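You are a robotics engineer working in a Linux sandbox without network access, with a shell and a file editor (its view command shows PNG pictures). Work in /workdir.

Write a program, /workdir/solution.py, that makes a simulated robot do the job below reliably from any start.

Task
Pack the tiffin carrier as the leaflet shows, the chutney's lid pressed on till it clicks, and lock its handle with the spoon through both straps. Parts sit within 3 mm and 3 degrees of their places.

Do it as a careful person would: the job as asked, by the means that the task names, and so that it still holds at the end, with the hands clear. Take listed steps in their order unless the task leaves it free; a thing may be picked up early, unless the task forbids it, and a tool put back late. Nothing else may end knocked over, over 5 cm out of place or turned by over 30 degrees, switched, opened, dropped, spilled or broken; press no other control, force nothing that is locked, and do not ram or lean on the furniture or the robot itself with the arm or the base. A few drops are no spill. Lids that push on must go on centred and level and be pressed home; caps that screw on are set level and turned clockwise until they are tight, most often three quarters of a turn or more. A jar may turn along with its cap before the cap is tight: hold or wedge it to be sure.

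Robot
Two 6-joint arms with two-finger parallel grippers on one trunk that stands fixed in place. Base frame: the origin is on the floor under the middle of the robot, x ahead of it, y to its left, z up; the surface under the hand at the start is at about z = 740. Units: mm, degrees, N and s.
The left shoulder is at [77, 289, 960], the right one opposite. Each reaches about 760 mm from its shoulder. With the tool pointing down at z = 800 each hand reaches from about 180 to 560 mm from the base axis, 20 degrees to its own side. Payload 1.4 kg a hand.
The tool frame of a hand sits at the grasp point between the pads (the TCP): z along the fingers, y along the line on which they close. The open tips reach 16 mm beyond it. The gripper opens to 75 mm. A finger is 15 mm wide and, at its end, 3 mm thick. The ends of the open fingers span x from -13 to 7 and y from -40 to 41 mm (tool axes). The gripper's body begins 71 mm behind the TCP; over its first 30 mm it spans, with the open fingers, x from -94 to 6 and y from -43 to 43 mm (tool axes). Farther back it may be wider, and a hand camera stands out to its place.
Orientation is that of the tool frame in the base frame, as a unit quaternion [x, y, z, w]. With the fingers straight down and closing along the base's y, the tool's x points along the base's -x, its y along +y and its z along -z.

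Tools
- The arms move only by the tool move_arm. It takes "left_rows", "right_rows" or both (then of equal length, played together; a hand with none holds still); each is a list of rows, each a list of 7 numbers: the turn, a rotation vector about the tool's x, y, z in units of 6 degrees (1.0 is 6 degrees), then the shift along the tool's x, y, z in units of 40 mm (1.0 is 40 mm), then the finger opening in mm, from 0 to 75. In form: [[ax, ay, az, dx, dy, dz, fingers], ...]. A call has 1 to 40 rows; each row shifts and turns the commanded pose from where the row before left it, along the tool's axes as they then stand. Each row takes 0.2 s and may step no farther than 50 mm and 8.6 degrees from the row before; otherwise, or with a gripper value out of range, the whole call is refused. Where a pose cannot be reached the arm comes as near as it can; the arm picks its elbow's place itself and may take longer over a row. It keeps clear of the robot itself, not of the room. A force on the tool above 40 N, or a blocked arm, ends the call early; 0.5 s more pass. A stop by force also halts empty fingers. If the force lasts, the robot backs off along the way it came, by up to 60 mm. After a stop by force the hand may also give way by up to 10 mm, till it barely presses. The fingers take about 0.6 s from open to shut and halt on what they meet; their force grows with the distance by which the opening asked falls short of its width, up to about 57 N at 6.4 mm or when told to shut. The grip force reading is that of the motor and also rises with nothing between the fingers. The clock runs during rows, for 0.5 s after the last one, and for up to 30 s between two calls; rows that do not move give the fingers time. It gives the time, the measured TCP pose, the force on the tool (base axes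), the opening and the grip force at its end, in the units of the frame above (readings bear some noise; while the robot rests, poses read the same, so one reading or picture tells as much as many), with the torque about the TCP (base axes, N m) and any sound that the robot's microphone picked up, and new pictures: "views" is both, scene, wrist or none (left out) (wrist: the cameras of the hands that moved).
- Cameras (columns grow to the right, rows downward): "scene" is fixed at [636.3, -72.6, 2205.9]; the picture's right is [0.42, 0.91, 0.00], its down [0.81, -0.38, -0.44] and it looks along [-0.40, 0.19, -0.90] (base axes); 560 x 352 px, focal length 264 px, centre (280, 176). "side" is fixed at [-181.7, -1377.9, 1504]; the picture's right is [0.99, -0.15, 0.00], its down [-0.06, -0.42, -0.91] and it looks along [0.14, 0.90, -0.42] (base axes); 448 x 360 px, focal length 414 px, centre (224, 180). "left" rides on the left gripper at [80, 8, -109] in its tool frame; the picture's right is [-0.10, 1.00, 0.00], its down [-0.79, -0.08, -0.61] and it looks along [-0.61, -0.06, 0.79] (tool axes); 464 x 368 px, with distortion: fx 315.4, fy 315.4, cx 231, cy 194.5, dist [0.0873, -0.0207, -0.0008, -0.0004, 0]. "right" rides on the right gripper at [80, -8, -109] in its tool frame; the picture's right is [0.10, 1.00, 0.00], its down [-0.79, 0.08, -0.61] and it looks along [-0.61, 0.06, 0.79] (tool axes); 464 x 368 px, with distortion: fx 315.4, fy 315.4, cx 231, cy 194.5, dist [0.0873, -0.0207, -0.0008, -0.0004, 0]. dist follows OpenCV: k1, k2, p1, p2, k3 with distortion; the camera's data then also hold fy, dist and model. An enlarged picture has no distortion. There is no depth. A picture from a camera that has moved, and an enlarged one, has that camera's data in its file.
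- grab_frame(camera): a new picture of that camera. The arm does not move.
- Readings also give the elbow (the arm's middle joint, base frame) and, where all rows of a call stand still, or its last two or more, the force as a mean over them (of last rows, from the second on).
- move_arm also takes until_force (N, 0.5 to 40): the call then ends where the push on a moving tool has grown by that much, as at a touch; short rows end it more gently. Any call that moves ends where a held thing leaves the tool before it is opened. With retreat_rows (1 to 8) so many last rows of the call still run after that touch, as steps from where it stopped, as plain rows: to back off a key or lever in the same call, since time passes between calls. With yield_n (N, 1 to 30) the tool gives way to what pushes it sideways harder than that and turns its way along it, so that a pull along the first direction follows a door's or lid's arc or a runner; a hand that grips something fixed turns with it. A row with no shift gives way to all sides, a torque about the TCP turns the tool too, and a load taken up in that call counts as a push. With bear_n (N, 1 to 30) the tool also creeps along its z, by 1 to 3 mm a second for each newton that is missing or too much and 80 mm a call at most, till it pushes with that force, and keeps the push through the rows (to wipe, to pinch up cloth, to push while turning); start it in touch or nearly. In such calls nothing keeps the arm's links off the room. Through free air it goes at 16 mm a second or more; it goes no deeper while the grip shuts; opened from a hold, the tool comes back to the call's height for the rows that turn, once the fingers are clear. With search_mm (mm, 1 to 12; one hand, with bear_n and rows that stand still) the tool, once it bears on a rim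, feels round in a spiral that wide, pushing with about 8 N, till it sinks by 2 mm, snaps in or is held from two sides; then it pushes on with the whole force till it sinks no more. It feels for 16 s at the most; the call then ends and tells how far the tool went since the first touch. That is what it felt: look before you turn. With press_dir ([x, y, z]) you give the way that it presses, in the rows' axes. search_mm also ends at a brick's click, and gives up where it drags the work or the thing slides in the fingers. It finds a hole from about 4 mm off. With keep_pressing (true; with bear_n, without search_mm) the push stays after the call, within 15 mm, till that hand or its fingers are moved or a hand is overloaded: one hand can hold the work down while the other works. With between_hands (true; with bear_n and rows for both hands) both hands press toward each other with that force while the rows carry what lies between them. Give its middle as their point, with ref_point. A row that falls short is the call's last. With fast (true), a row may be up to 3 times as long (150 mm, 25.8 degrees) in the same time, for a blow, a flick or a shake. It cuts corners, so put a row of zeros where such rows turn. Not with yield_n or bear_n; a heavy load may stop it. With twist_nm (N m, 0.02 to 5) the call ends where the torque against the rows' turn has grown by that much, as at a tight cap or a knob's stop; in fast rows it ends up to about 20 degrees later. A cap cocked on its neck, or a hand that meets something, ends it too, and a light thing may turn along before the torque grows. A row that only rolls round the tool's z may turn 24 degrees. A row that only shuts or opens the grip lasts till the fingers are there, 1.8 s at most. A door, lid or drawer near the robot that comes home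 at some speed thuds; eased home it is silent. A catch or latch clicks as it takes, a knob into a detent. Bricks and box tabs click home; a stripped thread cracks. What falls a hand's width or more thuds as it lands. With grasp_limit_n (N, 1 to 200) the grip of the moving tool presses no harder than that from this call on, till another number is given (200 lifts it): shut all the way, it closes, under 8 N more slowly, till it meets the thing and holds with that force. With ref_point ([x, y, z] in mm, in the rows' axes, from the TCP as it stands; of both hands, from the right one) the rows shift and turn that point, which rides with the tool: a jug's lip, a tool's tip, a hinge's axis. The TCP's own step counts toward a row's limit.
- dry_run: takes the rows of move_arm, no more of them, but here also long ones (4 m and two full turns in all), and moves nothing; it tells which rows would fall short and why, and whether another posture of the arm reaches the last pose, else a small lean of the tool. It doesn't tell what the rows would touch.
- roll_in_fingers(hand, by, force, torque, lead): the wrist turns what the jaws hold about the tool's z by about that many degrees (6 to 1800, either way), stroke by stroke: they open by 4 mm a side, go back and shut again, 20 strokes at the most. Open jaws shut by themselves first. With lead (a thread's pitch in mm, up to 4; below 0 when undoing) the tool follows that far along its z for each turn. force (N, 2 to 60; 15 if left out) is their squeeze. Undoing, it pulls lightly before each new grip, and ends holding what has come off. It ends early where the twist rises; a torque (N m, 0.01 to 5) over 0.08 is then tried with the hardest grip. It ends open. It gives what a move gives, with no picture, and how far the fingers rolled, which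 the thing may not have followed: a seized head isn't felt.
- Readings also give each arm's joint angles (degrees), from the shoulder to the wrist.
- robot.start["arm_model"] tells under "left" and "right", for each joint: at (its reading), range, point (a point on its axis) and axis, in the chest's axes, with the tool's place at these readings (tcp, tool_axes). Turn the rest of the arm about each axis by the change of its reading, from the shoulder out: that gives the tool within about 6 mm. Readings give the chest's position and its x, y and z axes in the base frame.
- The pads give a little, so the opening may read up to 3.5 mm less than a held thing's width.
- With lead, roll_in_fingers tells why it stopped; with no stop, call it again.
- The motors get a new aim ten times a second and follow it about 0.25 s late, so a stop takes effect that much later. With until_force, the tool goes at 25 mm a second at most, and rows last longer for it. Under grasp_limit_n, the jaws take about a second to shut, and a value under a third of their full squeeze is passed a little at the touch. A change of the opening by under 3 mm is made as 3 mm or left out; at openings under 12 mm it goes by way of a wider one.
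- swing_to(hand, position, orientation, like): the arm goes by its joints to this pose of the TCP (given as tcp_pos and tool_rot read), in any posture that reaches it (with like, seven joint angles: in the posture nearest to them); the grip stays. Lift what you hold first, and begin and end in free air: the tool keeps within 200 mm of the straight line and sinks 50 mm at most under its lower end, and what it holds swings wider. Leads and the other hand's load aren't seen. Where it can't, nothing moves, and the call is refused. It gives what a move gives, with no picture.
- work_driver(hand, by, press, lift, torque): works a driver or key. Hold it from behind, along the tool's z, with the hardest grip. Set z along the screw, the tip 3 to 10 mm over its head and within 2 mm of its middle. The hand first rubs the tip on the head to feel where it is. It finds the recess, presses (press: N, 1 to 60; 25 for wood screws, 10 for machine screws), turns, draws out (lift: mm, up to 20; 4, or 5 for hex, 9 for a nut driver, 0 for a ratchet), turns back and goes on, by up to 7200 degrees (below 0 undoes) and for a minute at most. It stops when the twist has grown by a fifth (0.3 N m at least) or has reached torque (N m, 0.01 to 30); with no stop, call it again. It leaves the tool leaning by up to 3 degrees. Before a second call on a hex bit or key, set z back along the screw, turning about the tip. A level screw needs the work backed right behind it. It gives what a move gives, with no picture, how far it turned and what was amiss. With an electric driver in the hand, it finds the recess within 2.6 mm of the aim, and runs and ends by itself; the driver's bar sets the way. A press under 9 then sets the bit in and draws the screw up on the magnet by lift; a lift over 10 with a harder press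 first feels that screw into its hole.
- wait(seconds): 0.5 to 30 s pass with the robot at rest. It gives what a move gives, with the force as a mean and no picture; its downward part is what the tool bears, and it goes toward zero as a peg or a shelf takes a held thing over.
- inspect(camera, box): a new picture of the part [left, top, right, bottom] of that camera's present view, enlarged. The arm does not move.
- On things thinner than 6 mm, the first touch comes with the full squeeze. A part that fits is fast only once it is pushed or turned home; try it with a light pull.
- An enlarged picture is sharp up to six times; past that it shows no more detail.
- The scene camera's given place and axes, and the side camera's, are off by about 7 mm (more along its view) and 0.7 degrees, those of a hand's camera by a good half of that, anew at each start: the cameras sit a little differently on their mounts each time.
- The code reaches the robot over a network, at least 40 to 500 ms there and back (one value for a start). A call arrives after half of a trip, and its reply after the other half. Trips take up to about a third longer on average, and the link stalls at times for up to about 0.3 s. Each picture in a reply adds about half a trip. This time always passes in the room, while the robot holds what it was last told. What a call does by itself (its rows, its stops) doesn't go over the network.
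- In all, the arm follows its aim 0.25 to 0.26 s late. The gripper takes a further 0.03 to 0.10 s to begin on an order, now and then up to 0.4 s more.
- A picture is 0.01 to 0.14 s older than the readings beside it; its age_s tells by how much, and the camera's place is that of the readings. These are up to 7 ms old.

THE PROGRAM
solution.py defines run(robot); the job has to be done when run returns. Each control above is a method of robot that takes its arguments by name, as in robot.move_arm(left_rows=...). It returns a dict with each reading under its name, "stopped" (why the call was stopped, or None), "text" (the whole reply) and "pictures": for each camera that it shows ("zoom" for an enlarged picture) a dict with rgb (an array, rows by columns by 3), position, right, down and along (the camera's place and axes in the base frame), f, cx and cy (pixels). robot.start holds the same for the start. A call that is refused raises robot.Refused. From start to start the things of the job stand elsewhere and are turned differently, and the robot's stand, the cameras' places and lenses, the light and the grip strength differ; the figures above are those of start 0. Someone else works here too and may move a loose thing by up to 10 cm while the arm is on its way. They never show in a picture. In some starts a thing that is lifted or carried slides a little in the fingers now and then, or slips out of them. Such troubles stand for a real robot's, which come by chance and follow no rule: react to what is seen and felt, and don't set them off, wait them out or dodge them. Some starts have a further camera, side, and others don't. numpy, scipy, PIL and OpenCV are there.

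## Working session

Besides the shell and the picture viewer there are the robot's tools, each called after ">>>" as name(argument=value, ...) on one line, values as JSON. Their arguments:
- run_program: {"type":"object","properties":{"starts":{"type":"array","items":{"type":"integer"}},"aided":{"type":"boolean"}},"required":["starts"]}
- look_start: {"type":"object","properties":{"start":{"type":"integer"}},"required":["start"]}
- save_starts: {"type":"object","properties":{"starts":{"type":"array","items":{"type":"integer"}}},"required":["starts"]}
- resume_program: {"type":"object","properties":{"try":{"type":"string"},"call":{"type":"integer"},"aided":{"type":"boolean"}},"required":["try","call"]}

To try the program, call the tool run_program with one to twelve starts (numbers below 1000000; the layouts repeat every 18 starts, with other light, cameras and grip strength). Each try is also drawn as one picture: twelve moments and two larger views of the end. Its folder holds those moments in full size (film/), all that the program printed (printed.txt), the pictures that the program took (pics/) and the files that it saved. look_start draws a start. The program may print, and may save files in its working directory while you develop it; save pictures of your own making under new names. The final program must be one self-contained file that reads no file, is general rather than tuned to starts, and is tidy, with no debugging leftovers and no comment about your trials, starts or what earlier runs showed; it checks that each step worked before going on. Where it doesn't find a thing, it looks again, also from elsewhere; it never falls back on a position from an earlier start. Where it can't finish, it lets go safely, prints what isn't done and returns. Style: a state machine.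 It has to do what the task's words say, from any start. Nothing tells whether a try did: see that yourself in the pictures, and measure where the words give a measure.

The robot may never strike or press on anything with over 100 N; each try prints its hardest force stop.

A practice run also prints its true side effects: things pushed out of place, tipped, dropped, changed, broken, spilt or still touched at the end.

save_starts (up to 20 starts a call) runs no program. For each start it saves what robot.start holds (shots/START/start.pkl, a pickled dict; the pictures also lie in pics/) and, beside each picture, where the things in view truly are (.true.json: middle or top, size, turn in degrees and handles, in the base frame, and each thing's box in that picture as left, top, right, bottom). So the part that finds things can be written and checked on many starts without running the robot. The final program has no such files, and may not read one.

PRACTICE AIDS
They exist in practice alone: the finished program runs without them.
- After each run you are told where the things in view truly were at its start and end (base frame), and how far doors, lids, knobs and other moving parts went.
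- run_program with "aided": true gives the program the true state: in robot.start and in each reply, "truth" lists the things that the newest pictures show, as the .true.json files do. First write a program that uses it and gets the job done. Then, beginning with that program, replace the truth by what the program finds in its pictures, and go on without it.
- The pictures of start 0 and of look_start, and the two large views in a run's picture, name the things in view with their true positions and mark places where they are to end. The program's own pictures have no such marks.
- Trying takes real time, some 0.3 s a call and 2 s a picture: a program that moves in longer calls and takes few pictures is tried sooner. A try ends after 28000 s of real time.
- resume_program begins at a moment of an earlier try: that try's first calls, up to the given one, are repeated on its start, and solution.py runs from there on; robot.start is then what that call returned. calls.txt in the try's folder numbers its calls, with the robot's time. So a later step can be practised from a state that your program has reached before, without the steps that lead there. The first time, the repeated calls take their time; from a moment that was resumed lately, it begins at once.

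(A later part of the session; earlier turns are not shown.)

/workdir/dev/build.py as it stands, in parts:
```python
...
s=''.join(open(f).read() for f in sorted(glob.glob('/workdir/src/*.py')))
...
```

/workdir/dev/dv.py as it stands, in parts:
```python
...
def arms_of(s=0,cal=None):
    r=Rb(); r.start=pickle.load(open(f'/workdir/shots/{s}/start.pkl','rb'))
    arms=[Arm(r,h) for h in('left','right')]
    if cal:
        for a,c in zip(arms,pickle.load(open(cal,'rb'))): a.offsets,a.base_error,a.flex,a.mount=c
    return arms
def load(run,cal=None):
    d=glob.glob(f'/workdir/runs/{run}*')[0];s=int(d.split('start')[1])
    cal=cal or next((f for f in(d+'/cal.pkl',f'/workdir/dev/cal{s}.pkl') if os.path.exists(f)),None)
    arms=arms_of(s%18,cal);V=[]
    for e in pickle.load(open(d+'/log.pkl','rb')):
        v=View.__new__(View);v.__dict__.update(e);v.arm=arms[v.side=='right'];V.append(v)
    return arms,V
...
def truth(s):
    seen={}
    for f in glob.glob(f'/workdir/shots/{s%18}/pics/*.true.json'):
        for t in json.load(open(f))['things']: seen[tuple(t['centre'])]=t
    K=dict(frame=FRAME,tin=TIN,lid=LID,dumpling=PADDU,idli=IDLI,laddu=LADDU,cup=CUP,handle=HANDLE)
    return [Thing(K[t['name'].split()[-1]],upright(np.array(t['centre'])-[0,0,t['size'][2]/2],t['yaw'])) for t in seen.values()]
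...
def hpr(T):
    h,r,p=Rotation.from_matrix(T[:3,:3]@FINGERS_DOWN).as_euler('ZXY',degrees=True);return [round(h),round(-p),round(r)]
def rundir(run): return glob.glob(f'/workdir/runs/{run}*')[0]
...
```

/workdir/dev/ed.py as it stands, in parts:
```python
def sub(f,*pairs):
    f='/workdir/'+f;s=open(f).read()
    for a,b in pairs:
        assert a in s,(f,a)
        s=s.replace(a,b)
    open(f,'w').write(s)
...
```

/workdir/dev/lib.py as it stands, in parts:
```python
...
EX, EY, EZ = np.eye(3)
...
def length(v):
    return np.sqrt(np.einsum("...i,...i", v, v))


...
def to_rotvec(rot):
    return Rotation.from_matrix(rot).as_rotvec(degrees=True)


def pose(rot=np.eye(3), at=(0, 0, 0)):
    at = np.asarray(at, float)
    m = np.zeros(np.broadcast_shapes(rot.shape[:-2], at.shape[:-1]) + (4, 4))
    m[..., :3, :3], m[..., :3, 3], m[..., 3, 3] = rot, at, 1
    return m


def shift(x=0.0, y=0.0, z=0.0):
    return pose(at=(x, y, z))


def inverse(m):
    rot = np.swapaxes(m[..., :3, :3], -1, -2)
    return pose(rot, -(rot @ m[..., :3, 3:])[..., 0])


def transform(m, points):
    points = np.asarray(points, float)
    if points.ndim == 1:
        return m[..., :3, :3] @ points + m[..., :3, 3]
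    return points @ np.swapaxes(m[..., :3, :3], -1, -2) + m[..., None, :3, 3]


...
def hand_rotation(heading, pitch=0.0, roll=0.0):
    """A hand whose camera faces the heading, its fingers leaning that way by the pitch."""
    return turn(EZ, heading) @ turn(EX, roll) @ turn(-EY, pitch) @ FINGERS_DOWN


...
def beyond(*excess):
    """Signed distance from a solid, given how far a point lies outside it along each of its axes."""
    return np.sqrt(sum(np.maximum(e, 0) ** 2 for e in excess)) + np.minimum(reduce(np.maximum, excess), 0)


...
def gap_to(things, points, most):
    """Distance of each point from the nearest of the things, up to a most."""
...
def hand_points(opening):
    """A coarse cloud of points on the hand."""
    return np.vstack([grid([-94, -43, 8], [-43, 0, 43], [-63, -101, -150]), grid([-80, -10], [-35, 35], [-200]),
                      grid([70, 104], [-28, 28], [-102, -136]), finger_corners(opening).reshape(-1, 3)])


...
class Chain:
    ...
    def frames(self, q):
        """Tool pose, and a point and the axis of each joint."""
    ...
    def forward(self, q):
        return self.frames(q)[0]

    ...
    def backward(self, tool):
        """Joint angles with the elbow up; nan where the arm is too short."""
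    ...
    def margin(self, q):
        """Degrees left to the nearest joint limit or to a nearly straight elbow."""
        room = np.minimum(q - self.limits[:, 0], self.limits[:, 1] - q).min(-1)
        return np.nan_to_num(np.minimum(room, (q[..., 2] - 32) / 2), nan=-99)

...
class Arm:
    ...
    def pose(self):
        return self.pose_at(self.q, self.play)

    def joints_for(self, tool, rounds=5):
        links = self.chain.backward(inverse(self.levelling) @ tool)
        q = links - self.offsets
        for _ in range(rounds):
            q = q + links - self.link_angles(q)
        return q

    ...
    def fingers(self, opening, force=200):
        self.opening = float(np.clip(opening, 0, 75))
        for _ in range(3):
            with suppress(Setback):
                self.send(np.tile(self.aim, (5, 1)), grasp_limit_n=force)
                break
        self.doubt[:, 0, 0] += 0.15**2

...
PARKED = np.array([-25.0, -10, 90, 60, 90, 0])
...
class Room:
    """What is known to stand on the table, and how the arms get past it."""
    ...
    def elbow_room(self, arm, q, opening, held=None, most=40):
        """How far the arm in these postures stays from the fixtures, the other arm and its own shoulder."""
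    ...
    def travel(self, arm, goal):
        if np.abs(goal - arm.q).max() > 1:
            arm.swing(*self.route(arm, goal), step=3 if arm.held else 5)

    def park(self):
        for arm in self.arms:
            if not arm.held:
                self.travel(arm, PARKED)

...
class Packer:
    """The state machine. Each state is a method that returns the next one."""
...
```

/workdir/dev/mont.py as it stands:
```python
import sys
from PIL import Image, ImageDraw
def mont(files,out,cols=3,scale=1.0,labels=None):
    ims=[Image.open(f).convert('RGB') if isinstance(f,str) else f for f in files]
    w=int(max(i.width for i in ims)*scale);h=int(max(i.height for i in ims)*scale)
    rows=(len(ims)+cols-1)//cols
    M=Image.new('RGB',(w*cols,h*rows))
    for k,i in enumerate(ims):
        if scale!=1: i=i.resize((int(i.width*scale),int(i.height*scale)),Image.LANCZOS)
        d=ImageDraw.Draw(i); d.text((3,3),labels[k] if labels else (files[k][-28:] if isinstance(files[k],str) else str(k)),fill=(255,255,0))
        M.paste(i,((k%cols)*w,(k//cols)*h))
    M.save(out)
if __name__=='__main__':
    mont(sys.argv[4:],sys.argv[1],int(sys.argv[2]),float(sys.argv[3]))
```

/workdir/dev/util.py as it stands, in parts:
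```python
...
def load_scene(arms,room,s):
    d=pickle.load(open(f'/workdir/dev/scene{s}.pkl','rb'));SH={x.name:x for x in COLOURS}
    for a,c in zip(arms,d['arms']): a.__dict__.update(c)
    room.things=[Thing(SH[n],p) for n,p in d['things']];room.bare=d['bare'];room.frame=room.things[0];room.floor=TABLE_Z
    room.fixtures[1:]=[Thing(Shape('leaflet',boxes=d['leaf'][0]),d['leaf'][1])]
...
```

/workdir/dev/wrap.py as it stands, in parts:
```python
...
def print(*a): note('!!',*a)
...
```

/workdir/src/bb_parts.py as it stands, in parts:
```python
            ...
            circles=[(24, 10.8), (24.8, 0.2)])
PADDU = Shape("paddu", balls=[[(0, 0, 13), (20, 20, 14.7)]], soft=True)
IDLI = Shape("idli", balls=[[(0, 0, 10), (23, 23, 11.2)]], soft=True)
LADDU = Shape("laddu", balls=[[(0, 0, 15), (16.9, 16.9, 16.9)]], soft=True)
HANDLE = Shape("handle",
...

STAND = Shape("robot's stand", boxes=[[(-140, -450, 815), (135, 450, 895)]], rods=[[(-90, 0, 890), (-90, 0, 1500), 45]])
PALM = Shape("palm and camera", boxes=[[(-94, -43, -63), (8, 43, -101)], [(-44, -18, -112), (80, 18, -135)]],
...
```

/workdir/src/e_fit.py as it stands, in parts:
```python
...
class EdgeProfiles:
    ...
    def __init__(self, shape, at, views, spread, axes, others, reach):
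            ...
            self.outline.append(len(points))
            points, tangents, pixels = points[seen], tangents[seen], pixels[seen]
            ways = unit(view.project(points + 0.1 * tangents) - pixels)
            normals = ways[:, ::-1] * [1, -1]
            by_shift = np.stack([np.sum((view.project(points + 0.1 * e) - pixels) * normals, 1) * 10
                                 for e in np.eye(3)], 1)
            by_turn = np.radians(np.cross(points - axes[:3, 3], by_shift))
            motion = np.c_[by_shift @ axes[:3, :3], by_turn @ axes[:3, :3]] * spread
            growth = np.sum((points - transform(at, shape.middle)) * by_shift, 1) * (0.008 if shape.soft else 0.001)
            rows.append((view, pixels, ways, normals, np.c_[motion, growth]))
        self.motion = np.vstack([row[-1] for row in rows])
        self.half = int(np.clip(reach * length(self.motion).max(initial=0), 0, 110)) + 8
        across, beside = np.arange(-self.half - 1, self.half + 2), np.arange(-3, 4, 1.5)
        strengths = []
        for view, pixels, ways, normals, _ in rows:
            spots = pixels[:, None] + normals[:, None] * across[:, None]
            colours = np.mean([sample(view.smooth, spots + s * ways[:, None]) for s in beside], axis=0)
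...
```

```bash
cd /workdir; cat dev/e9.py dev/util.py dev/dv.py dev/t21.py dev/t22.py dev/ed.py dev/build.py
```

```text
def run(robot):
    import json,glob,time
    cfg=json.load(open('/workdir/dev/cfg.json'))
    if 'resume' in cfg:
        p,name=load_state(sorted(glob.glob('/workdir/runs/%s*/state%04d*'%tuple(cfg['resume'])),key=os.path.getmtime)[0],robot);state=getattr(p,cfg.get('state',name));CALL0[0]=cfg['resume'][1]
        exec(cfg.get('exec',''))
    else:
        p=Packer(robot);state=p.survey
        if cfg.get('scene'):
            s=next(s for s in(0,3,4,7,8,11,13,17) if pickle.load(open(f'/workdir/shots/{s}/start.pkl','rb'))['left_tcp_pos']==robot.start['left_tcp_pos'])
            load_scene(p.arms,p.room,s);p.room.park();state=p.orient
    while state:
        n=state.__name__;QUIET[0]=n=='survey'
        p.survey_views=p.survey_views if not p.room.frame else []
        dump_state((p,n),'state%04d_%s.pkl'%(CALL0[0]+len(CALLS),n),robot)
        if n=='choose' and len(p.packed)>=cfg.get('upto',99) or sum(p.setbacks.values())>cfg.get('setbacks',99): break
        if n=='fetch': m=p.move;note('== MOVE',p.number,m.thing.shape.name,m.arm.side[0],hpr(m.to_thing[-1]),hpr(m.to_place[-1]),'m%.1f'%m.merit,'' if p.direct else 'RELAY')
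        else: note('--',n,round(time.process_time()))
        state=p.step(state)
        if n=='check' and p.direct and state==p.choose: t=p.move.thing;note('== PLACED' if p.number in p.packed else '!! OFF',transform(inverse(p.place(p.number)),t.pose[:3,3]),'t%.1f'%tilt_of(t.pose),[k for k in range(p.number) if k not in p.packed] or '')
def hpr(T):
    h,r,p=Rotation.from_matrix(T[:3,:3]@FINGERS_DOWN).as_euler('ZXY',degrees=True);return '%d,%d,%d'%(round(h),round(-p),round(r))
import pickle, os
PARK=np.array([-25,-10,90,60,90,0.])
LOG=[]
def calibrated(robot,s):
    arms=[Arm(robot,h) for h in('left','right')]
    for a,c in zip(arms,pickle.load(open(f'/workdir/dev/cal{s}.pkl','rb'))): a.offsets,a.base_error,a.flex,a.mount=c
    return arms
def keep(v,tag,**kw):
    LOG.append(dict({k:x for k,x in v.__dict__.items() if k!='arm'},side=v.arm.side,tag=tag,**kw));return v
def save(): pickle.dump(LOG,open('log.pkl','wb'))
def zoom(a,p,r,tag,**kw):
    cam=a.pose@a.mount;l=transform(inverse(cam),np.array(p,float));f=l[:2]/l[2];r2=f@f
    u=315.4*f*(1+.0873*r2-.0207*r2*r2)+[231,194.5];h=max(31,315.4*r/l[2])*np.array([1.26,1])
    return keep(a.look(np.r_[np.maximum(u-h,0),np.minimum(u+h,[464,368])]),tag,**kw)
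def viewq(a,target,eye,zmin=950,n=30000,seed=0):
    rng=np.random.default_rng(seed);target=np.array(target,float)
    E=eye+rng.normal(size=(n,3))*rng.uniform(0,80,(n,1));d=unit(target-E)
    l=unit(np.c_[rng.uniform(-.4,.4,n),rng.uniform(-.42,-.25,n),np.ones(n)])
    def basis(z,x): x=unit(x-z*(x*z).sum(-1,keepdims=True));return np.stack([x,np.cross(z,x),z],-1)
    T=pose(basis(d,rng.normal(size=(n,3)))@basis(l,EX).swapaxes(1,2),E)@inverse(a.mount)
    q=a.chain.backward(T);ok=(a.chain.margin(q)>8)&(transform(T,[[0,0,16],[-94,0,-71],[100,0,-109],[-44,0,-200]])[:,:,2].min(1)>zmin)
    i=np.argmin(np.where(ok,length(E-eye)+.2*np.nan_to_num(np.abs(q-a.q).max(1)),1e9));return a.joints_for(T[i])
def safe_swing(a,q,zmin=940):
    for via in ([],[np.r_[(q[0]+a.q[0])/2,-10,80,50,90,(q[5]+a.q[5])/2]]):
        z=a.chain.forward(joint_path([a.q,*via,q],4))[:,2,3]
        if z.min()>=min(zmin,z[0],z[-1])-1: break
    a.swing(*via,q);a.robot.wait(seconds=.5)
def load_scene(arms,room,s):
    d=pickle.load(open(f'/workdir/dev/scene{s}.pkl','rb'));SH={x.name:x for x in COLOURS}
    for a,c in zip(arms,d['arms']): a.__dict__.update(c)
    room.things=[Thing(SH[n],p) for n,p in d['things']];room.bare=d['bare'];room.frame=room.things[0];room.floor=TABLE_Z
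    room.fixtures[1:]=[Thing(Shape('leaflet',boxes=d['leaf'][0]),d['leaf'][1])]
def _named():
    g=globals();return {n:o for n,o in g.items() if isinstance(o,Shape) or isinstance(o,type) and o.__module__==Shape.__module__}
def dump_state(obj,f,robot):
    ids={id(o):n for n,o in _named().items()};ids[id(robot)]='robot'
    class Pk(pickle.Pickler):
        def persistent_id(s,o): return ids.get(id(o))
    with open(f,'wb') as h: Pk(h).dump(obj)
def load_state(f,robot=None):
    d=dict(_named(),robot=robot)
    class U(pickle.Unpickler):
        def persistent_load(s,n): return d[n]
    return U(open(f,'rb')).load()
import sys,pickle,glob,os,time; sys.path.insert(0,'/workdir/dev')
import lib; from lib import *
from mont import mont
from PIL import Image
np.set_printoptions(suppress=True,linewidth=170,precision=2)
class Rb: pass
def arms_of(s=0,cal=None):
    r=Rb(); r.start=pickle.load(open(f'/workdir/shots/{s}/start.pkl','rb'))
    arms=[Arm(r,h) for h in('left','right')]
    if cal:
        for a,c in zip(arms,pickle.load(open(cal,'rb'))): a.offsets,a.base_error,a.flex,a.mount=c
    return arms
def load(run,cal=None):
    d=glob.glob(f'/workdir/runs/{run}*')[0];s=int(d.split('start')[1])
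    cal=cal or next((f for f in(d+'/cal.pkl',f'/workdir/dev/cal{s}.pkl') if os.path.exists(f)),None)
    arms=arms_of(s%18,cal);V=[]
    for e in pickle.load(open(d+'/log.pkl','rb')):
        v=View.__new__(View);v.__dict__.update(e);v.arm=arms[v.side=='right'];V.append(v)
    return arms,V
def show(ims,cols=4,scale=1,out='/workdir/dev/m1.png',labels=None,gamma=1):
    ims=[getattr(i,'rgb',i) for i in ims];h=max(i.shape[0] for i in ims);w=max(i.shape[1] for i in ims)
    ims=[np.pad(i if i.ndim==3 else np.dstack([i]*3),((0,h-i.shape[0]),(0,w-i.shape[1]),(0,0))) for i in ims]
    mont([Image.fromarray(np.uint8(255*(np.clip(i,0,255)/255)**gamma)) for i in ims],out,cols,scale,labels or [str(i) for i in range(len(ims))])
def draw(v,pts,k=2,col=(255,0,0),im=None,line=False):
    im=cv2.resize(v.rgb,None,fx=k,fy=k,interpolation=cv2.INTER_CUBIC) if im is None else im
    u=np.round(((v.project(np.asarray(pts,float))+.5)*k-.5)*16).astype(np.int32)
    if line: cv2.polylines(im,[u],False,col,1,cv2.LINE_AA,4)
    else:
        for p in u: cv2.circle(im,tuple(map(int,p)),10,col,-1,cv2.LINE_AA,4)
    return im
def rect(v,T,xr,yr,res=.2,step=10,gamma=.6):
    """warp onto plane z=0 of pose T, x to the right, y up; with grid ticks"""
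    xs=np.arange(xr[0],xr[1],res);ys=np.arange(yr[1],yr[0],-res);X,Y=np.meshgrid(xs,ys)
    u=v.project(transform(T,np.c_[X.ravel(),Y.ravel(),0*X.ravel()])).reshape(*X.shape,2).astype(np.float32)
    im=cv2.remap(v.rgb,u,None,cv2.INTER_CUBIC);im=np.uint8(255*(im/255)**gamma);o=im.copy()
    for x in range(int(np.ceil(xr[0]/step))*step,int(xr[1]),step):
        c=int(round((x-xr[0])/res));cv2.line(o,(c,0),(c,9999),(255,0,0),1);cv2.putText(im,str(x),(c+1,im.shape[0]-3),0,.35,(255,255,0));cv2.putText(o,str(x),(c+1,im.shape[0]-3),0,.35,(255,255,0))
    for y in range(int(np.ceil(yr[0]/step))*step,int(yr[1]),step):
        c=int(round((yr[1]-y)/res));cv2.line(o,(0,c),(9999,c),(255,0,0),1);cv2.putText(im,str(y),(0,c-1),0,.35,(255,255,0));cv2.putText(o,str(y),(0,c-1),0,.35,(255,255,0))
    return cv2.addWeighted(im,.75,o,.25,0)
def plane(x,y,at=(0,0,0)): return pose(np.array([x,y,np.cross(x,y)]).T,at)
def overlay(v,shape,T,k=1.5,others=(),im=None,col=(255,0,0)):
    p,_=shape.outline(transform(inverse(T),v.pose[:3,3]));p=transform(T,p)
    return draw(v,p[in_sight([Thing(shape,T),*others],p,v.pose[:3,3])],k,col,im)
def say(f,n=''): print(n,f.pose[:3,3],to_rotvec(f.pose[:3,:3]@turn(EZ,-heading_of(f.pose[:3,0])))[:2],round(heading_of(f.pose[:3,0]),2),'sup %.2f seen %.2f'%(f.support,f.seen),f.doubt)
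import json
SURV={0:'011_start0',7:'011_start7',**{s:f'012_start{s}' for s in(3,4,8,11,13,17)}}
def truth(s):
    seen={}
    for f in glob.glob(f'/workdir/shots/{s%18}/pics/*.true.json'):
        for t in json.load(open(f))['things']: seen[tuple(t['centre'])]=t
    K=dict(frame=FRAME,tin=TIN,lid=LID,dumpling=PADDU,idli=IDLI,laddu=LADDU,cup=CUP,handle=HANDLE)
    return [Thing(K[t['name'].split()[-1]],upright(np.array(t['centre'])-[0,0,t['size'][2]/2],t['yaw'])) for t in seen.values()]
SH={s.name:s for s in COLOURS}
def things_of(s): return [Thing(SH[n],p) for n,p in pickle.load(open(f'/workdir/dev/things{s}.pkl','rb'))]
exec(open('/workdir/dev/util.py').read())
def scene(s):
    arms=arms_of(s%18);room=Room(arms);load_scene(arms,room,s)
    for a in arms: a.q=PARKED.copy()
    return arms,room
def hpr(T):
    h,r,p=Rotation.from_matrix(T[:3,:3]@FINGERS_DOWN).as_euler('ZXY',degrees=True);return [round(h),round(-p),round(r)]
def rundir(run): return glob.glob(f'/workdir/runs/{run}*')[0]
def fits(run): return pickle.load(open(rundir(run)+'/fits.pkl','rb'))
ALLSH={s.name:s for s in vars(lib).values() if isinstance(s,Shape)}
def shape_of(f): return ALLSH[f['shape']]
from dv import *
import re,collections
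R=pickle.load(open(rundir('028')+'/dry.pkl','rb'));arms=arms_of(0);room=Room(arms);room.fixtures=room.fixtures[:1]
for a in arms: a.q=PARKED.copy()
D=[]
for side,T,txt in R:
    m=re.search(r"row 2 \(row 2: the arm would meet the robot's body; short by ([\d.]+)",txt);a=arms[side=='right']
    if m or txt.startswith('every'):
        E=shift(-170+(float(m[1]) if m else 0),0,0)@T;q=a.chain.backward(E)
        D.append((bool(m),a,E,q,room.elbow_room(a,q[None],50,most=99)[0],gap_to(room.fixtures,transform(E,hand_points(50)),99).min()))
if __name__=='__main__':
  for hit in(1,0): print(hit,np.percentile([d[4] for d in D if d[0]==hit],[0,10,25,50,75,90,100]))
  for d in sorted([d for d in D if d[0]],key=lambda d:-d[4])[:60:3]:
    P=transform(d[2],hand_points(50));print(d[1].side[0],d[2][:3,3].round(),hpr(d[2]),'%.0f %.0f'%d[4:],P[P[:,0].argmin()].round(),d[3].round())
from t21 import *
from scipy.optimize import least_squares
E=np.array([d[2] for d in D]);hit=np.array([d[0] for d in D]);J=np.array([d[1].chain.frames(d[3])[1] for d in D]);print(J[0],D[0][3])
def terms(p):
    a=transform(E,np.linspace([p[0],0,p[1]],[-44,0,-150],30))
    t1=beyond(a[...,0]-p[2],np.maximum(p[3]-a[...,2],a[...,2]-p[4]),abs(a[...,1])-p[5])-p[6]
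    own=np.concatenate([np.linspace(J[:,0],J[:,1],5,axis=1),np.linspace(J[:,1],J[:,2],14,axis=1)],1)
    t2=length(transform(E,[p[7],0,p[8]])[:,None]-own).min(1)-p[9]
    t3=length(a[:,:,None]-own[:,None]).min((1,2))-p[10]
    return np.array([t1,t2,t3])
def res(p):
    m=terms(p).min(0);return np.where(hit,m,np.minimum(m,0))
best=None
for k in range(12):
    p0=np.array([-44,-50,120,830,880,430,85,80,-110,80,110])+np.random.default_rng(k).normal(size=11)*12
    s=least_squares(res,p0,loss='soft_l1',f_scale=2)
    if best is None or s.cost<best.cost: best=s
print(best.x.round(),best.cost);r=res(best.x);w=terms(best.x).argmin(0)
for k in range(3): print(k,(hit&(w==k)).sum(),np.percentile(r[hit&(w==k)],[0,5,25,50,75,95,100]) if (hit&(w==k)).any() else '')
for i in np.argsort(-r)[:10]: print(D[i][1].side[0],E[i,:3,3].round().astype(int),hpr(E[i]),terms(best.x)[:,i].round(),D[i][3].round())
def sub(f,*pairs):
    f='/workdir/'+f;s=open(f).read()
    for a,b in pairs:
        assert a in s,(f,a)
        s=s.replace(a,b)
    open(f,'w').write(s)
def between(f,a,b,new):
    f='/workdir/'+f;s=open(f).read();i=s.index(a);j=s.index(b,i+1) if b else len(s)
    open(f,'w').write(s[:i]+new+s[j:])
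import sys,glob
s=''.join(open(f).read() for f in sorted(glob.glob('/workdir/src/*.py')))
open('/workdir/dev/lib.py','w').write(s)
if sys.argv[1:]!=['-']:
    open('/workdir/solution.py','w').write(s.rstrip('\n')+'\n'+''.join('\n\n'+open(f).read() for f in sys.argv[1:]))
```

```bash
cd /workdir/dev; export OMP_NUM_THREADS=1 OPENBLAS_NUM_THREADS=1; sed -i 's/abs(a\[...,1\])-p\[5\])-p\[6\]/abs(a[...,1])-p[5]).min(1)-p[6]/' t22.py; time python3 t22.py; cat e11.py
```

```text
[[  60.    300.    919.1 ]
 [  64.04  280.39  960.  ]
 [  96.39  122.92 1169.37]
 [ 146.85 -121.88 1135.42]
 [ 156.9  -170.64 1067.91]
 [ 151.66 -137.08 1027.31]] [78.37 37.52 74.   60.16 92.71 17.88]
[ -19.  -31.  146.  789.  846.  415.   68.  -56. -337.  163.  104.] 3126.912867585255
0 139 [-20.2  -15.49  -5.     0.48   5.95  17.81  32.75]
1 33 [-40.71 -26.45 -15.52   0.54  14.76  44.7   59.75]
2 23 [-19.38 -17.    -3.89  -0.38   3.27  23.22  48.72]
r [ 249 -230  916] [16, 23, 0] [84. 60. 78.] [ 21. -27. 140.  44.  92.   5.]
r [ 235 -248  928] [33, 34, 0] [80. 55. 49.] [ 10. -44. 147.  45.  77. -19.]
r [296  28 760] [-20, 19, 0] [ 83.  48. 213.] [ 56.  41. 100.  34. 108.  76.]
r [304  73 786] [12, 24, 0] [ 87.  43. 222.] [ 59.  41.  95.  27. 107.  45.]
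r [277  -6 761] [9, 9, 0] [ 77.  39. 211.] [ 52.  37. 108.  29.  96.  42.]
l [266 110 794] [-139, 0, 0] [ 33.  34. 148.] [ 52.  18. 131.  32.  90. -87.]
r [ 226 -408  909] [-57, 43, 0] [57. 32. 40.] [-18. -45. 155.  34. 116.  31.]
r [ 227 -272  818] [0, 3, 0] [31. 34. 78.] [  8.  -3. 147.  33.  90.   8.]
r [249 -54 761] [143, 21, 0] [ 29.  40. 173.] [ 49.  28. 124.  30.  69. -94.]
r [ 225 -360  834] [-27, 4, 0] [28. 42. 79.] [-21.  -5. 145.  36.  90.   6.]
def run(robot):
    p=Packer(robot);load_scene(p.arms,p.room,0);room=p.room;room.park();a=p.arms[1];out=[]
    for sh,xy,pitch in():
        t=min((t for t in room.things if t.shape is sh),key=lambda t:length(t.pose[:2,3]-xy));g=GRIPS[sh]
        tool=pose(hand_rotation(0.,float(pitch),0.),t.middle)@shift(0,0,-11)
        a.fingers(g.approach);enter(room,a,[shift(z=70)@tool]);old=t.pose
        refit(room,t,[a.look_at(t.skin)],[2,2,.5,0,0,0]);tool=t.pose@inverse(old)@tool
        a.creep(tool,30,.8);n=[len(LOG)];a.look_at(t.skin)
        for w in(-5.6,-9):
            a.fingers(g.width+w,3);a.look_at(t.skin)
        a.fingers(g.approach);a.look_at(t.skin);leave(a);out.append((sh.name,t.pose,n[0]))
    pickle.dump(out,open('out.pkl','wb'));a.fingers(75);room.park();R=[]
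    for a in p.arms:
        room.travel(a,a.joints_for(pose(hand_rotation(0.),[330,a.sign*150,1000])));a.fingers(50)
        T0=a.chain.forward(a.aim)
        for k in range(130):
            while 1:
                h,pi,y,z=room.rng.uniform([-150,-15,-480,760],[150,45,480,930]);T=pose(hand_rotation(h,pi),[310,y,z]);E=shift(-170,0,0)@T
                if a.chain.margin(a.chain.backward(np.array([T,shift(-100,0,0)@T]))).min()>3: break
            rows=[]
            for s in(inverse(T0)@T,inverse(T)@E): rows.append([*(to_rotvec(s[:3,:3])/6),*(s[:3,3]/40),50])
            try: R.append((a.side,T,robot.r.dry_run(**{a.side+'_rows':np.array(rows).tolist()})['text']))
            except robot.Refused as e: note('refused',e)
        a.fingers(75);room.park()
    pickle.dump(R,open('dry.pkl','wb'))
real	0m7.716s
user	0m7.533s
sys	0m0.084s
```

```bash
cd /workdir/dev; export OMP_NUM_THREADS=1 OPENBLAS_NUM_THREADS=1; cat > t23.py <<'E'
from t21 import *
c=collections.Counter(re.sub(r'-?[\d.]+(?= ?(mm|deg|°))','N',t)[:260] for s,T,t in R)
for k,v in c.most_common(9): print(v,k)
E
python3 t23.py
```

```text
93 left hand would fall short: row 2 (row 2: the arm would meet the robot's body; short by N mm and N degrees; no clear posture reaches the last pose from here)
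88 right hand would fall short: row 2 (row 2: the arm would meet the robot's body; short by N mm and N degrees; no clear posture reaches the last pose from here)
61 every row is in reach
1 left hand would fall short: row 2 (row 2: the arm would meet the robot's body; short by N mm and N degrees; no clear posture reaches the last pose from here; it does with the tool turned by [-9.0, 9.0, -7.0] degrees about the base axes)
1 left hand would fall short: row 2 (row 2: joint 6 at its end (1 is at the shoulder); short by N mm and N degrees; no clear posture reaches the last pose from here; it does with the tool turned by [0.0, 14.0, -5.0] degrees about the base axes)
1 left hand would fall short: row 2 (row 2: the arm would meet the robot's body; short by N mm and N degrees; no clear posture reaches the last pose from here; it does with the tool turned by [21.0, 22.0, 0.0] degrees about the base axes)
1 left hand would fall short: row 2 (row 2: the arm would meet the robot's body; short by N mm and N degrees; no clear posture reaches the last pose from here; it does with the tool turned by [-4.0, 14.0, 2.0] degrees about the base axes)
1 left hand would fall short: row 2 (row 2: joint 6 at its end (1 is at the shoulder); short by N mm and N degrees; no clear posture reaches the last pose from here; it does with the tool turned by [-5.0, 14.0, -4.0] degrees about the base axes)
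1 left hand would fall short: row 2 (row 2: the arm would meet the robot's body; short by N mm and N degrees; no clear posture reaches the last pose from here; it does with the tool turned by [-29.0, 5.0, -3.0] degrees about the base axes)
```

```bash
cd /workdir; cat > dev/e12.py <<'E'
def run(robot):
    p=Packer(robot);load_scene(p.arms,p.room,0);room=p.room;room.park();R=[]
    for a in p.arms:
        room.travel(a,a.joints_for(pose(hand_rotation(0.),[330,a.sign*150,1000])));a.fingers(50)
        T0=a.chain.forward(a.aim)
        def test(T,x):
            rows=[[*(to_rotvec(s[:3,:3])/6),*(s[:3,3]/40),50] for s in(inverse(T0)@T,inverse(T)@shift(x-330)@T)]
            return robot.r.dry_run(**{a.side+'_rows':np.array(rows).tolist()})['text']
        for k in range(90):
            while 1:
                h,pi,ro,y,z=room.rng.uniform([-170,-25,-12,-480,750],[170,45,12,480,900]);T=pose(hand_rotation(h,pi,ro),[330,y,z if k%2 else 760])
                if a.chain.margin(a.chain.backward(np.array([T,shift(-130,0,0)@T]))).min()>1: break
            xs=np.arange(200,129,-5);ok=a.chain.margin(a.chain.backward(pose(at=np.outer(xs-330,EX))@T))>1
            lo,hi=xs[np.logical_and.accumulate(ok)][-1],290;t=test(T,lo)
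            if t.startswith('every'): R.append((a.side,shift(lo-330)@T,False,t));continue
            if 'row 1' in t: continue
            for _ in range(6):
                m=(lo+hi)/2;u=test(T,m)
                if u.startswith('every'): hi=m
                else: lo,t=m,u
            R.append((a.side,shift((lo+hi)/2-330)@T,True,t))
        a.fingers(75);room.park()
    pickle.dump(R,open('dry.pkl','wb'))
E
python3 dev/build.py dev/util.py dev/e12.py dev/wrap.py
```

```text
(no output)
```

>>> run_program(starts=[0])

```text
start 0: the program ran to its end; ended at 143 s after 1204 calls; force stops 0; side effects: none; picture: runs/029_start0/film.png
truly, at the start (base frame, mm): carrier frame middle [400.0, 45.0, 824.0], turned -77.0 degrees; tiffin tin middle [242.0, 222.0, 763.0], turned 77.0 degrees; tiffin tin middle [258.0, 403.0, 763.0], turned 105.0 degrees; tiffin tin middle [424.0, 420.0, 763.0], turned 96.0 degrees; shallow tiffin lid middle [396.0, 254.0, 748.0], turned 90.0 degrees; fried paddu dumpling middle [223.0, -103.0, 757.0], turned -90.0 degrees; fried paddu dumpling middle [301.0, -208.0, 757.0], turned -8.0 degrees; fried paddu dumpling middle [393.0, -349.0, 753.0], turned -135.0 degrees; fried paddu dumpling middle [550.0, -273.0, 753.0], turned 15.0 degrees; small idli middle [297.0, -79.0, 754.0], turned 14.0 degrees; small idli middle [204.0, -273.0, 754.0], turned 3.0 degrees; small idli middle [391.0, -93.0, 754.0], turned -115.0 degrees; boondi laddu middle [376.0, -195.0, 759.0], turned 169.0 degrees; boondi laddu middle [503.0, -190.0, 755.0], turned 53.0 degrees; chutney cup middle [225.0, 79.0, 754.0], turned 62.0 degrees; carrier handle middle [558.0, 207.0, 763.0], turned 84.0 degrees
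truly, at the end (base frame, mm): carrier frame middle [400.0, 45.0, 824.0], turned -77.0 degrees; tiffin tin middle [242.0, 222.0, 763.0], turned 77.0 degrees; tiffin tin middle [258.0, 403.0, 763.0], turned 105.0 degrees; tiffin tin middle [424.0, 420.0, 763.0], turned 96.0 degrees; shallow tiffin lid middle [396.0, 254.0, 748.0], turned 90.0 degrees; fried paddu dumpling middle [223.0, -103.0, 757.0], turned -90.0 degrees; fried paddu dumpling middle [301.0, -208.0, 757.0], turned -8.0 degrees; fried paddu dumpling middle [393.0, -349.0, 753.0], turned -135.0 degrees; fried paddu dumpling middle [550.0, -273.0, 753.0], turned 15.0 degrees; small idli middle [297.0, -79.0, 754.0], turned 14.0 degrees; small idli middle [204.0, -273.0, 754.0], turned 3.0 degrees; small idli middle [391.0, -93.0, 754.0], turned -115.0 degrees; boondi laddu middle [376.0, -195.0, 759.0], turned 169.0 degrees; boondi laddu middle [503.0, -190.0, 755.0], turned 53.0 degrees; chutney cup middle [225.0, 79.0, 754.0], turned 62.0 degrees; carrier handle middle [558.0, 207.0, 763.0], turned 84.0 degrees
```

```bash
cd /workdir/dev; export OMP_NUM_THREADS=1 OPENBLAS_NUM_THREADS=1; cat > t24.py <<'E'
from dv import *
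from scipy.optimize import least_squares
R=[r for r in pickle.load(open(rundir('029')+'/dry.pkl','rb')) if not r[2] or 'meet' in r[3]];arms=arms_of(0);room=Room(arms);room.fixtures=room.fixtures[:1]
for a in arms: a.q=PARKED.copy()
A=[arms[r[0]=='right'] for r in R];E=np.array([r[1] for r in R]);hit=np.array([r[2] for r in R]);Q=np.array([a.chain.backward(e) for a,e in zip(A,E)])
J=np.array([a.chain.frames(q)[1] for a,q in zip(A,Q)])
ER=np.array([room.elbow_room(a,q[None],50,most=99)[0] for a,q in zip(A,Q)])
if __name__=='__main__':
  for h in(1,0): print(h,(hit==h).sum(),np.percentile(ER[hit==h],[0,10,25,50,75,90,100]))
  def terms(p):
    a=transform(E,np.linspace([p[0],0,p[1]],[-44,0,-200],30))
    t1=beyond(a[...,0]-p[2],np.maximum(p[3]-a[...,2],a[...,2]-p[4]),abs(a[...,1])-p[5]).min(1)-p[6]
    c=transform(E,[p[7],0,p[8]])
    own=np.concatenate([np.linspace(J[:,0],J[:,1],5,axis=1),np.linspace(J[:,1],J[:,2],14,axis=1)],1)
    t2=length(c[:,None]-own).min(1)-p[9]
    t3=length(a[:,:,None]-own[:,None]).min((1,2))-p[10]
    t4=beyond(c[...,0]-p[2],np.maximum(p[3]-c[...,2],c[...,2]-p[4]),abs(c[...,1])-p[5])-p[11]
    return np.array([t1,t2,t3,t4])
  def res(p):
    m=terms(p).min(0);return np.where(hit,m,np.minimum(m,0))
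  best=None
  for k in range(16):
    p0=np.array([-44,-50,120,830,880,430,85,80,-110,80,110,40])+np.random.default_rng(k).normal(size=12)*12
    s=least_squares(res,p0,loss='soft_l1',f_scale=2)
    if best is None or s.cost<best.cost: best=s
  print(best.x.round(),best.cost);r=res(best.x);w=terms(best.x).argmin(0)
  for k in range(4): print(k,(hit&(w==k)).sum(),np.percentile(r[hit&(w==k)],[0,5,25,50,75,95,100]) if (hit&(w==k)).any() else '')
  for i in np.argsort(-abs(r))[:14]: print(A[i].side[0],hit[i],E[i,:3,3].round().astype(int),hpr(E[i]),terms(best.x)[:,i].round(),Q[i].round(),round(ER[i]))
E
python3 t24.py; python3 - <<'E'
import sys; sys.path.insert(0,'/workdir/dev')
from dv import *
L=sorted((round(t.pose[0,3]),round(t.pose[1,3]),t.shape.name,s) for s in range(18) for t in truth(s))
print(L[:22])
E
```

```text
1 169 [-40.54 -20.91  -5.22   6.33  19.56  22.91  27.15]
0 11 [-31.37 -24.07 -23.19 -19.01 -15.42 -13.28 -12.83]
[ -39.  -42.  163.  792.  843.  424.   58.   81. -100.   59.  113.   16.] 1623.7580775537385
0 116 [-31.6  -13.7   -5.68  -0.01   4.66  14.61  32.48]
1 3 [-6.73 -6.05 -3.34  0.05  6.27 11.25 12.5 ]
2 6 [-12.98 -12.79 -10.05   0.75   5.34   9.22  10.49]
3 44 [-12.72  -9.48  -1.93   0.01   4.22   9.91  12.05]
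r True [ 181 -110  878] [83, 37, -12] [32. 55. 36. 49.] [ 58. -35. 158.  19.  84. -27.] -3
r True [206  88 826] [162, 2, 9] [-32. 272. 149. 134.] [ 75.  46.  76.  67.  88. -88.] -14
l True [159 103 878] [24, -3, 8] [ 25. 166. 102. 122.] [ 52.   3. 126.  59.  89.  76.] 5
l True [194 432 871] [112, -8, 4] [ 24. 106.  84. 136.] [-59.   0. 132.  56.  86.  53.] 12
l True [186  50 865] [34, -24, -2] [ 21. 194. 129. 130.] [ 41.  14. 125.  46.  66.  74.] 25
l True [184 -20 855] [-34, 13, -2] [ 19. 182. 157.  75.] [ 68.  18. 112.  37.  95.  33.] 7
r True [ 206 -280  842] [126, -10, 10] [-19. 127.  16. 130.] [ 37. -12. 152.  50. 100. -90.] -11
l True [191 413 855] [-50, 17, 7] [ 16. 124.  26.  89.] [-43. -24. 151.  46.  72. -93.] -1
r True [279 -85 760] [154, -24, 5] [-15. 248. 141. 141.] [ 65.  34. 126.  25. 113. -89.] -3
r True [199 -36 823] [109, 9, 11] [-15. 182. 151.  90.] [ 61.  24. 113.  46.  76. -48.] 1
l True [259 448 760] [158, -20, -9] [-14. 194.  53. 117.] [-59.  17. 159.  -8.  72. 100.] -6
r True [256  79 760] [117, -18, -11] [-14. 202. 158.  83.] [ 74.  61.  70.  55. 110. -40.] 2
l True [269  75 804] [-143, 4, 10] [ 14. 241. 121. 158.] [ 53.  13. 134.  23.  87. -89.] 23
l True [ 186 -156  854] [-28, 32, 9] [ 14. 271. 165.  35.] [ 81.  42.  77.  46. 120.  47.] -19
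[(204, -273, 'idli', 0), (217, 88, 'chutney cup', 6), (221, -131, 'paddu', 6), (223, -103, 'paddu', 0), (225, 79, 'chutney cup', 0), (230, 0, 'paddu', 7), (232, -265, 'laddu', 6), (235, -97, 'paddu', 7), (235, 307, 'tin', 7), (236, 73, 'chutney cup', 1), (238, 192, 'chutney cup', 7), (242, 222, 'tin', 0), (251, -347, 'paddu', 6), (251, 195, 'chutney cup', 15), (252, 209, 'tin', 6), (254, 136, 'chutney cup', 10), (255, 318, 'tin', 15), (258, 403, 'tin', 0), (259, -37, 'idli', 15), (261, 71, 'chutney cup', 14), (262, 477, 'tin', 7), (266, 261, 'tin', 17)]
```

```bash
cd /workdir/dev; export OMP_NUM_THREADS=1 OPENBLAS_NUM_THREADS=1; cat > t25.py <<'E'
from t24 import *
for i in np.argsort(-ER*hit)[:60:2]:
    P=transform(E[i],hand_points(50));g=gap_to(room.fixtures,P,99)
    print(A[i].side[0],E[i,:3,3].round().astype(int),hpr(E[i]),round(ER[i]),hand_points(50)[g.argmin()],P[g.argmin()].round(),[round(gap_to(room.fixtures,transform(E[i],[[-44,0,z] for z in range(z0,-200,-10)]),199).min()) for z0 in(-40,-60,-80)])
E
python3 t25.py
```

```text
l [219  85 760] [-114, 24, -11] 27 [-94. -51. -53.] [163.  40. 855.] [84, 91, 97]
r [ 234 -121  760] [124, 24, 5] 25 [-94.  51. -53.] [162. -92. 851.] [89, 95, 101]
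l [186  50 865] [34, -24, -2] 25 [ 6.3 27.  16. ] [161.  65. 852.] [98, 104, 113]
r [ 249 -115  760] [125, 0, 9] 24 [-94.  51. -53.] [160. -62. 820.] [95, 96, 98]
l [256 -82 760] [-130, 14, 7] 24 [-94. -51. -53.] [ 160. -104.  827.] [96, 97, 98]
r [ 258 -318  792] [115, -1, -11] 24 [-94.  51. -70.] [ 161. -258.  850.] [85, 85, 85]
l [214  50 760] [-83, 43, -1] 24 [  9. -51. -70.] [158.  98. 806.] [74, 74, 74]
r [ 216 -441  781] [-115, 8, 1] 23 [-59. -45. -40.] [ 152. -469.  828.] [69, 69, 69]
l [201 364 760] [-70, -18, -3] 23 [  8.6 -51.  -53. ] [159. 340. 816.] [90, 90, 92]
r [249 110 805] [115, -4, -2] 23 [-94.  51. -70.] [159. 177. 866.] [90, 90, 90]
l [269  75 804] [-143, 4, 10] 23 [-94. -51. -70.] [159.  71. 870.] [94, 94, 94]
l [194 453 760] [-31, 7, -9] 22 [  9. -51. -70.] [158. 427. 835.] [93, 93, 93]
r [ 239 -161  762] [126, 22, 0] 22 [-94.  51. -53.] [ 159. -136.  847.] [89, 94, 98]
r [239 -68 760] [113, -1, 4] 22 [-94.  51. -53.] [159.   1. 815.] [90, 90, 92]
r [ 206 -332  799] [84, 29, 7] 22 [  8.6  51.  -53. ] [ 158. -360.  847.] [80, 81, 83]
r [214 116 776] [100, 8, 7] 21 [-94.  51. -53.] [157. 193. 847.] [77, 80, 83]
r [ 244 -173  760] [109, 15, -10] 21 [-94.  51. -70.] [ 157. -125.  841.] [82, 82, 82]
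l [ 219 -125  760] [-142, 42, 3] 20 [-94. -51. -53.] [ 156. -101.  859.] [77, 87, 97]
l [224 322 782] [108, 18, 3] 20 [-94.  51. -53.] [157. 377. 864.] [82, 85, 88]
r [256 -34 760] [156, 12, -10] 20 [-94.  51. -53.] [156. -58. 820.] [86, 88, 90]
r [ 228 -288  772] [-100, -14, 3] 20 [-94. -51. -70.] [ 156. -385.  814.] [73, 73, 73]
l [199 102 815] [-49, -8, 6] 20 [  9. -51. -70.] [155.  63. 880.] [93, 94, 94]
r [201 120 773] [89, 38, 8] 19 [  8.6  51.  -53. ] [156.  81. 817.] [75, 77, 79]
l [276 -50 802] [-142, -23, -11] 17 [ -94.  -43. -150.] [ 148. -120.  911.] [82, 82, 82]
r [ 204 -324  760] [-76, 26, -11] 17 [ 104.  -28. -102.] [ 153. -194.  811.] [84, 85, 87]
r [266  18 761] [163, -3, -7] 16 [ -94.   43. -150.] [151.  -9. 900.] [78, 78, 78]
r [ 216 -220  760] [-75, 23, 0] 15 [ 104.  -28. -136.] [151. -84. 845.] [79, 79, 79]
l [216 171 760] [-74, -12, 8] 14 [ 104.  -28. -102.] [150. 235. 876.] [83, 83, 83]
r [269 -76 760] [-34, 15, -10] 14 [ 104.  -28. -136.] [150.  -9. 867.] [153, 153, 153]
l [224 263 796] [-99, 20, 8] 13 [-94. -51. -70.] [150. 211. 886.] [73, 73, 73]
```

```bash
cd /workdir/dev; export OMP_NUM_THREADS=1 OPENBLAS_NUM_THREADS=1; python3 - <<'E'
from ed import *
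sub('src/bb_parts.py',("[(-140, -450, 815), (135, 450, 895)]","[(-140, -470, 805), (150, 470, 900)]"),
 ("(20, 20, 14.7)","(19.75, 19.75, 14.5)"),("(23, 23, 11.2)","(22.9, 22.9, 11.2)"),("(16.9, 16.9, 16.9)","(16.7, 16.7, 16.7)"))
sub('src/e_fit.py',("0.008 if shape.soft","0.005 if shape.soft"))
E
python3 build.py -; cat > t25.py <<'E'
from t24 import *
print(np.percentile(ER[hit],[0,10,25,50,75,90,100]))
for i in np.argsort(np.where(hit,ER,ER-5))[:30:2]:
    P=transform(E[i],hand_points(50));g=gap_to(room.fixtures,P,99)
    print(A[i].side[0],hit[i],E[i,:3,3].round().astype(int),hpr(E[i]),round(ER[i]),round(g.min()),hand_points(50)[g.argmin()],P[g.argmin()].round(),Q[i].round())
E
python3 t25.py; ls ../runs/025_start0/state05[4-9]*
```

```text
[-46.14 -28.42 -17.84  -5.94   4.56   7.74  12.15]
r True [191 -34 760] [-29, 1, 8] -46 -45 [ 104.  -28. -102.] [ 79. -19. 855.] [ 55.  22. 136.  14.  90.  84.]
r True [189 -56 760] [24, -1, -10] -43 -42 [ 104.   28. -102.] [ 77. -55. 858.] [ 61.  34. 116.  37.  97.  37.]
l False [130 113 886] [-87, 40, 10] -38 -35 [  6.3 -27.   16. ] [106. 107. 865.] [ 71. -47. 161.  26.  87. -19.]
l False [130 -54 881] [17, 3, 5] -34 -33 [ 6.3 27.  16. ] [117. -28. 867.] [73. 27. 94. 64. 93. 90.]
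l False [130 -75 889] [41, -9, 1] -31 -28 [-6. 25. 16.] [116. -54. 872.] [ 69.  20. 104.  53.  81. 111.]
l True [186 369 760] [-26, -4, 3] -35 -35 [  70.  -28. -102.] [115. 367. 865.] [-12.   9. 157.  15.  95. -38.]
r True [289   9 845] [15, 44, -9] -35 -33 [ 104.   28. -136.] [117.  -4. 865.] [ 66.  19. 122.  13. 128.  38.]
l False [130 458 760] [116, -12, -4] -29 -28 [  70.   28. -102.] [118. 400. 872.] [-83.  20. 144.  23.  80.  32.]
l False [130 -26 887] [9, 12, 10] -28 -25 [ 6.3 25.  16. ] [123.   1. 875.] [ 77.  25.  95.  69. 103.  85.]
r True [184 -64 760] [-31, -2, -9] -32 -31 [ 104.  -28. -102.] [ 92. -22. 869.] [ 52.  29. 126.  34.  89.  83.]
r True [ 191 -411  836] [-45, 6, -10] -32 2 [  8.6 -51.  -53. ] [ 152. -430.  896.] [-32.  -6. 145.  37. 101.  12.]
r False [130 114 895] [84, 36, 0] -26 -22 [ 6.3 25.  16. ] [106. 121. 878.] [ 80.  14. 114.  16.  87.  -3.]
l True [244 325 868] [-9, 41, -8] -30 -27 [ 104.   28. -102.] [105. 378. 873.] [-28. -40. 162.  27.  61. -26.]
l True [161  33 760] [12, -20, -11] -29 -27 [  70.   28. -102.] [121.  76. 873.] [ 49.  32. 130.  20.  67.  59.]
r True [ 151 -306  880] [-42, -15, -3] -28 -25 [  6.3 -27.   16. ] [ 125. -319.  868.] [-20. -12. 144.  63.  87.  23.]
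../runs/025_start0/state0543_sight.pkl
../runs/025_start0/state0546_bring.pkl
../runs/025_start0/state0549_lower.pkl
../runs/025_start0/state0572_check.pkl
../runs/025_start0/state0577_choose.pkl
../runs/025_start0/state0578_fetch.pkl
../runs/025_start0/state0586_recover.pkl
../runs/025_start0/state0591_choose.pkl
../runs/025_start0/state0592_fetch.pkl
../runs/025_start0/state0594_recover.pkl
```

```bash
cd /workdir; for r in 024 025; do awk '/== MOVE/{print} /-- /{st=$3} /^[0-9]+ F[0-9]+ tin/{if(st=="lower")print "   ",$0} /PLACED|OFF/{print}' runs/${r}_start0/trace.txt | cut -c1-125; done
```

```text
2 == MOVE 0 tin l 100,10,0 -87,10,0 m-0.2 
63 == PLACED [0.7 0.9 0.3] t0.6 
65 == MOVE 1 paddu r -10,0,10 -7,0,10 m-1.9 
    92 F16 tin [12] [402.9 44.3 743.8] d [0.3 -0.9 1.1 0 0 -0.] sup 0.97 seen 0.37 [0.1 0.1 0.2 0 0 0.]
104 == PLACED [-0.2 -0.2 0.] t0.0 
105 == MOVE 2 paddu l -60,0,-10 18,0,-10 m-4.4 
    140 F28 tin [20] [402.7 44.4 744.7] d [0.4 0.3 1.2 0 0 -0.] sup 0.93 seen 0.37 [0.1 0.1 0.2 0 0 0.]
156 == PLACED [-0.1 0 -0.3] t0.0 
157 == MOVE 3 paddu r 40,40,10 33,40,10 m-2.2 
    191 F41 tin [28] [403.1 47.2 743.6] d [-0.5 2 0.1 0 0 0.] sup 0.92 seen 0.46 [0.2 0.2 0.1 0 0 0.]
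202 == PLACED [-1 -0.8 -0.9] t0.0 
204 == MOVE 4 paddu r 30,30,-10 -17,30,-10 m-4.1 
    235 F55 tin [36] [402.9 44.6 742.2] d [0.6 0.7 -0.9 0 0 0.] sup 0.93 seen 0.44 [0.1 0.1 0.1 0 0 0.]
    238 F0 tin [0] [402.3 44.1 743.1] d [0.1 0.2 0.1 0 0 -0.] sup 0.92 seen 0.49 [0.1 0.1 0.1 0 0 0.]
250 !! OFF [2.4 -2.1 0.6] t0.0 
252 == MOVE 4 paddu l 3,40,-10 7,40,-10 m-13.8 
    282 F15 tin [8] [408.1 41.9 743.4] d [3.5 -1.6 1 0 0 -0.] sup 0.92 seen 0.37 [0.3 0.1 0.1 0 0 0.]
301 !! OFF [2.3 2.3 0.3] t0.0 
302 == MOVE 4 paddu l -23,30,-10 -18,30,-10 m-18.6 
    330 F30 tin [16] [403.8 42.7 743.2] d [1 -0.2 0 0 0 -0.] sup 0.89 seen 0.45 [0.1 0.1 0.1 0 0 0.]
341 == PLACED [0.7 -0.9 -0.5] t0.0 
342 == MOVE 5 tin l -60,10,0 -89,10,0 m-0.2 
395 !! OFF [-0.1 1.1 2.9] t0.7 
397 == MOVE 5 tin l -109,10,1 -89,10,0 m-3.2 
    432 F55 tin [31] [402.1 43.3 741.6] d [0.5 1.7 0.5 0 0 -0.] sup 1.00 seen 0.71 [0.2 0.5 0.7 0 0 0.]
    432 F56 tin [32] [404.6 41.5 742.] d [2.9 -0.1 0.9 0 0 0.] sup 1.00 seen 0.81 [0.6 0.3 0.6 0 0 0.]
    432 F58 tin [31, 32] [398.7 41.8 917.4] d [-2.4 -0.5 -1.2 0.4 -0.2 -0.5] sup 0.82 seen 1.63 [1.1 0.2 0.4 0.3 0.2 1.]
467 == PLACED [0.8 1.5 1.6] t0.4 
469 == MOVE 6 idli l -20,10,-12 -69,10,-12 m-3.6 
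    502 F69 tin [40] [405 42.7 784.8] d [1.1 1.3 1.9 0 0 -0.] sup 0.97 seen 0.25 [0.1 0.2 0.2 0 0 0.]
515 == PLACED [1 0.5 -0.1] t0.0 
517 == MOVE 7 idli l -160,-10,4 51,-10,4 m-2.8 
    559 F81 tin [48] [405.2 42.8 785.6] d [0.7 0.1 0.8 0 0 -0.] sup 0.99 seen 0.38 [0.1 0.1 0.3 0 0 0.]
577 == PLACED [-0.6 0.2 -0.6] t0.0 
578 == MOVE 8 idli r -70,-5,-8 135,-5,-8 m-1.0 RELAY
592 == MOVE 8 idli l -90,45,-4 16,45,-4 m-3.7 
```

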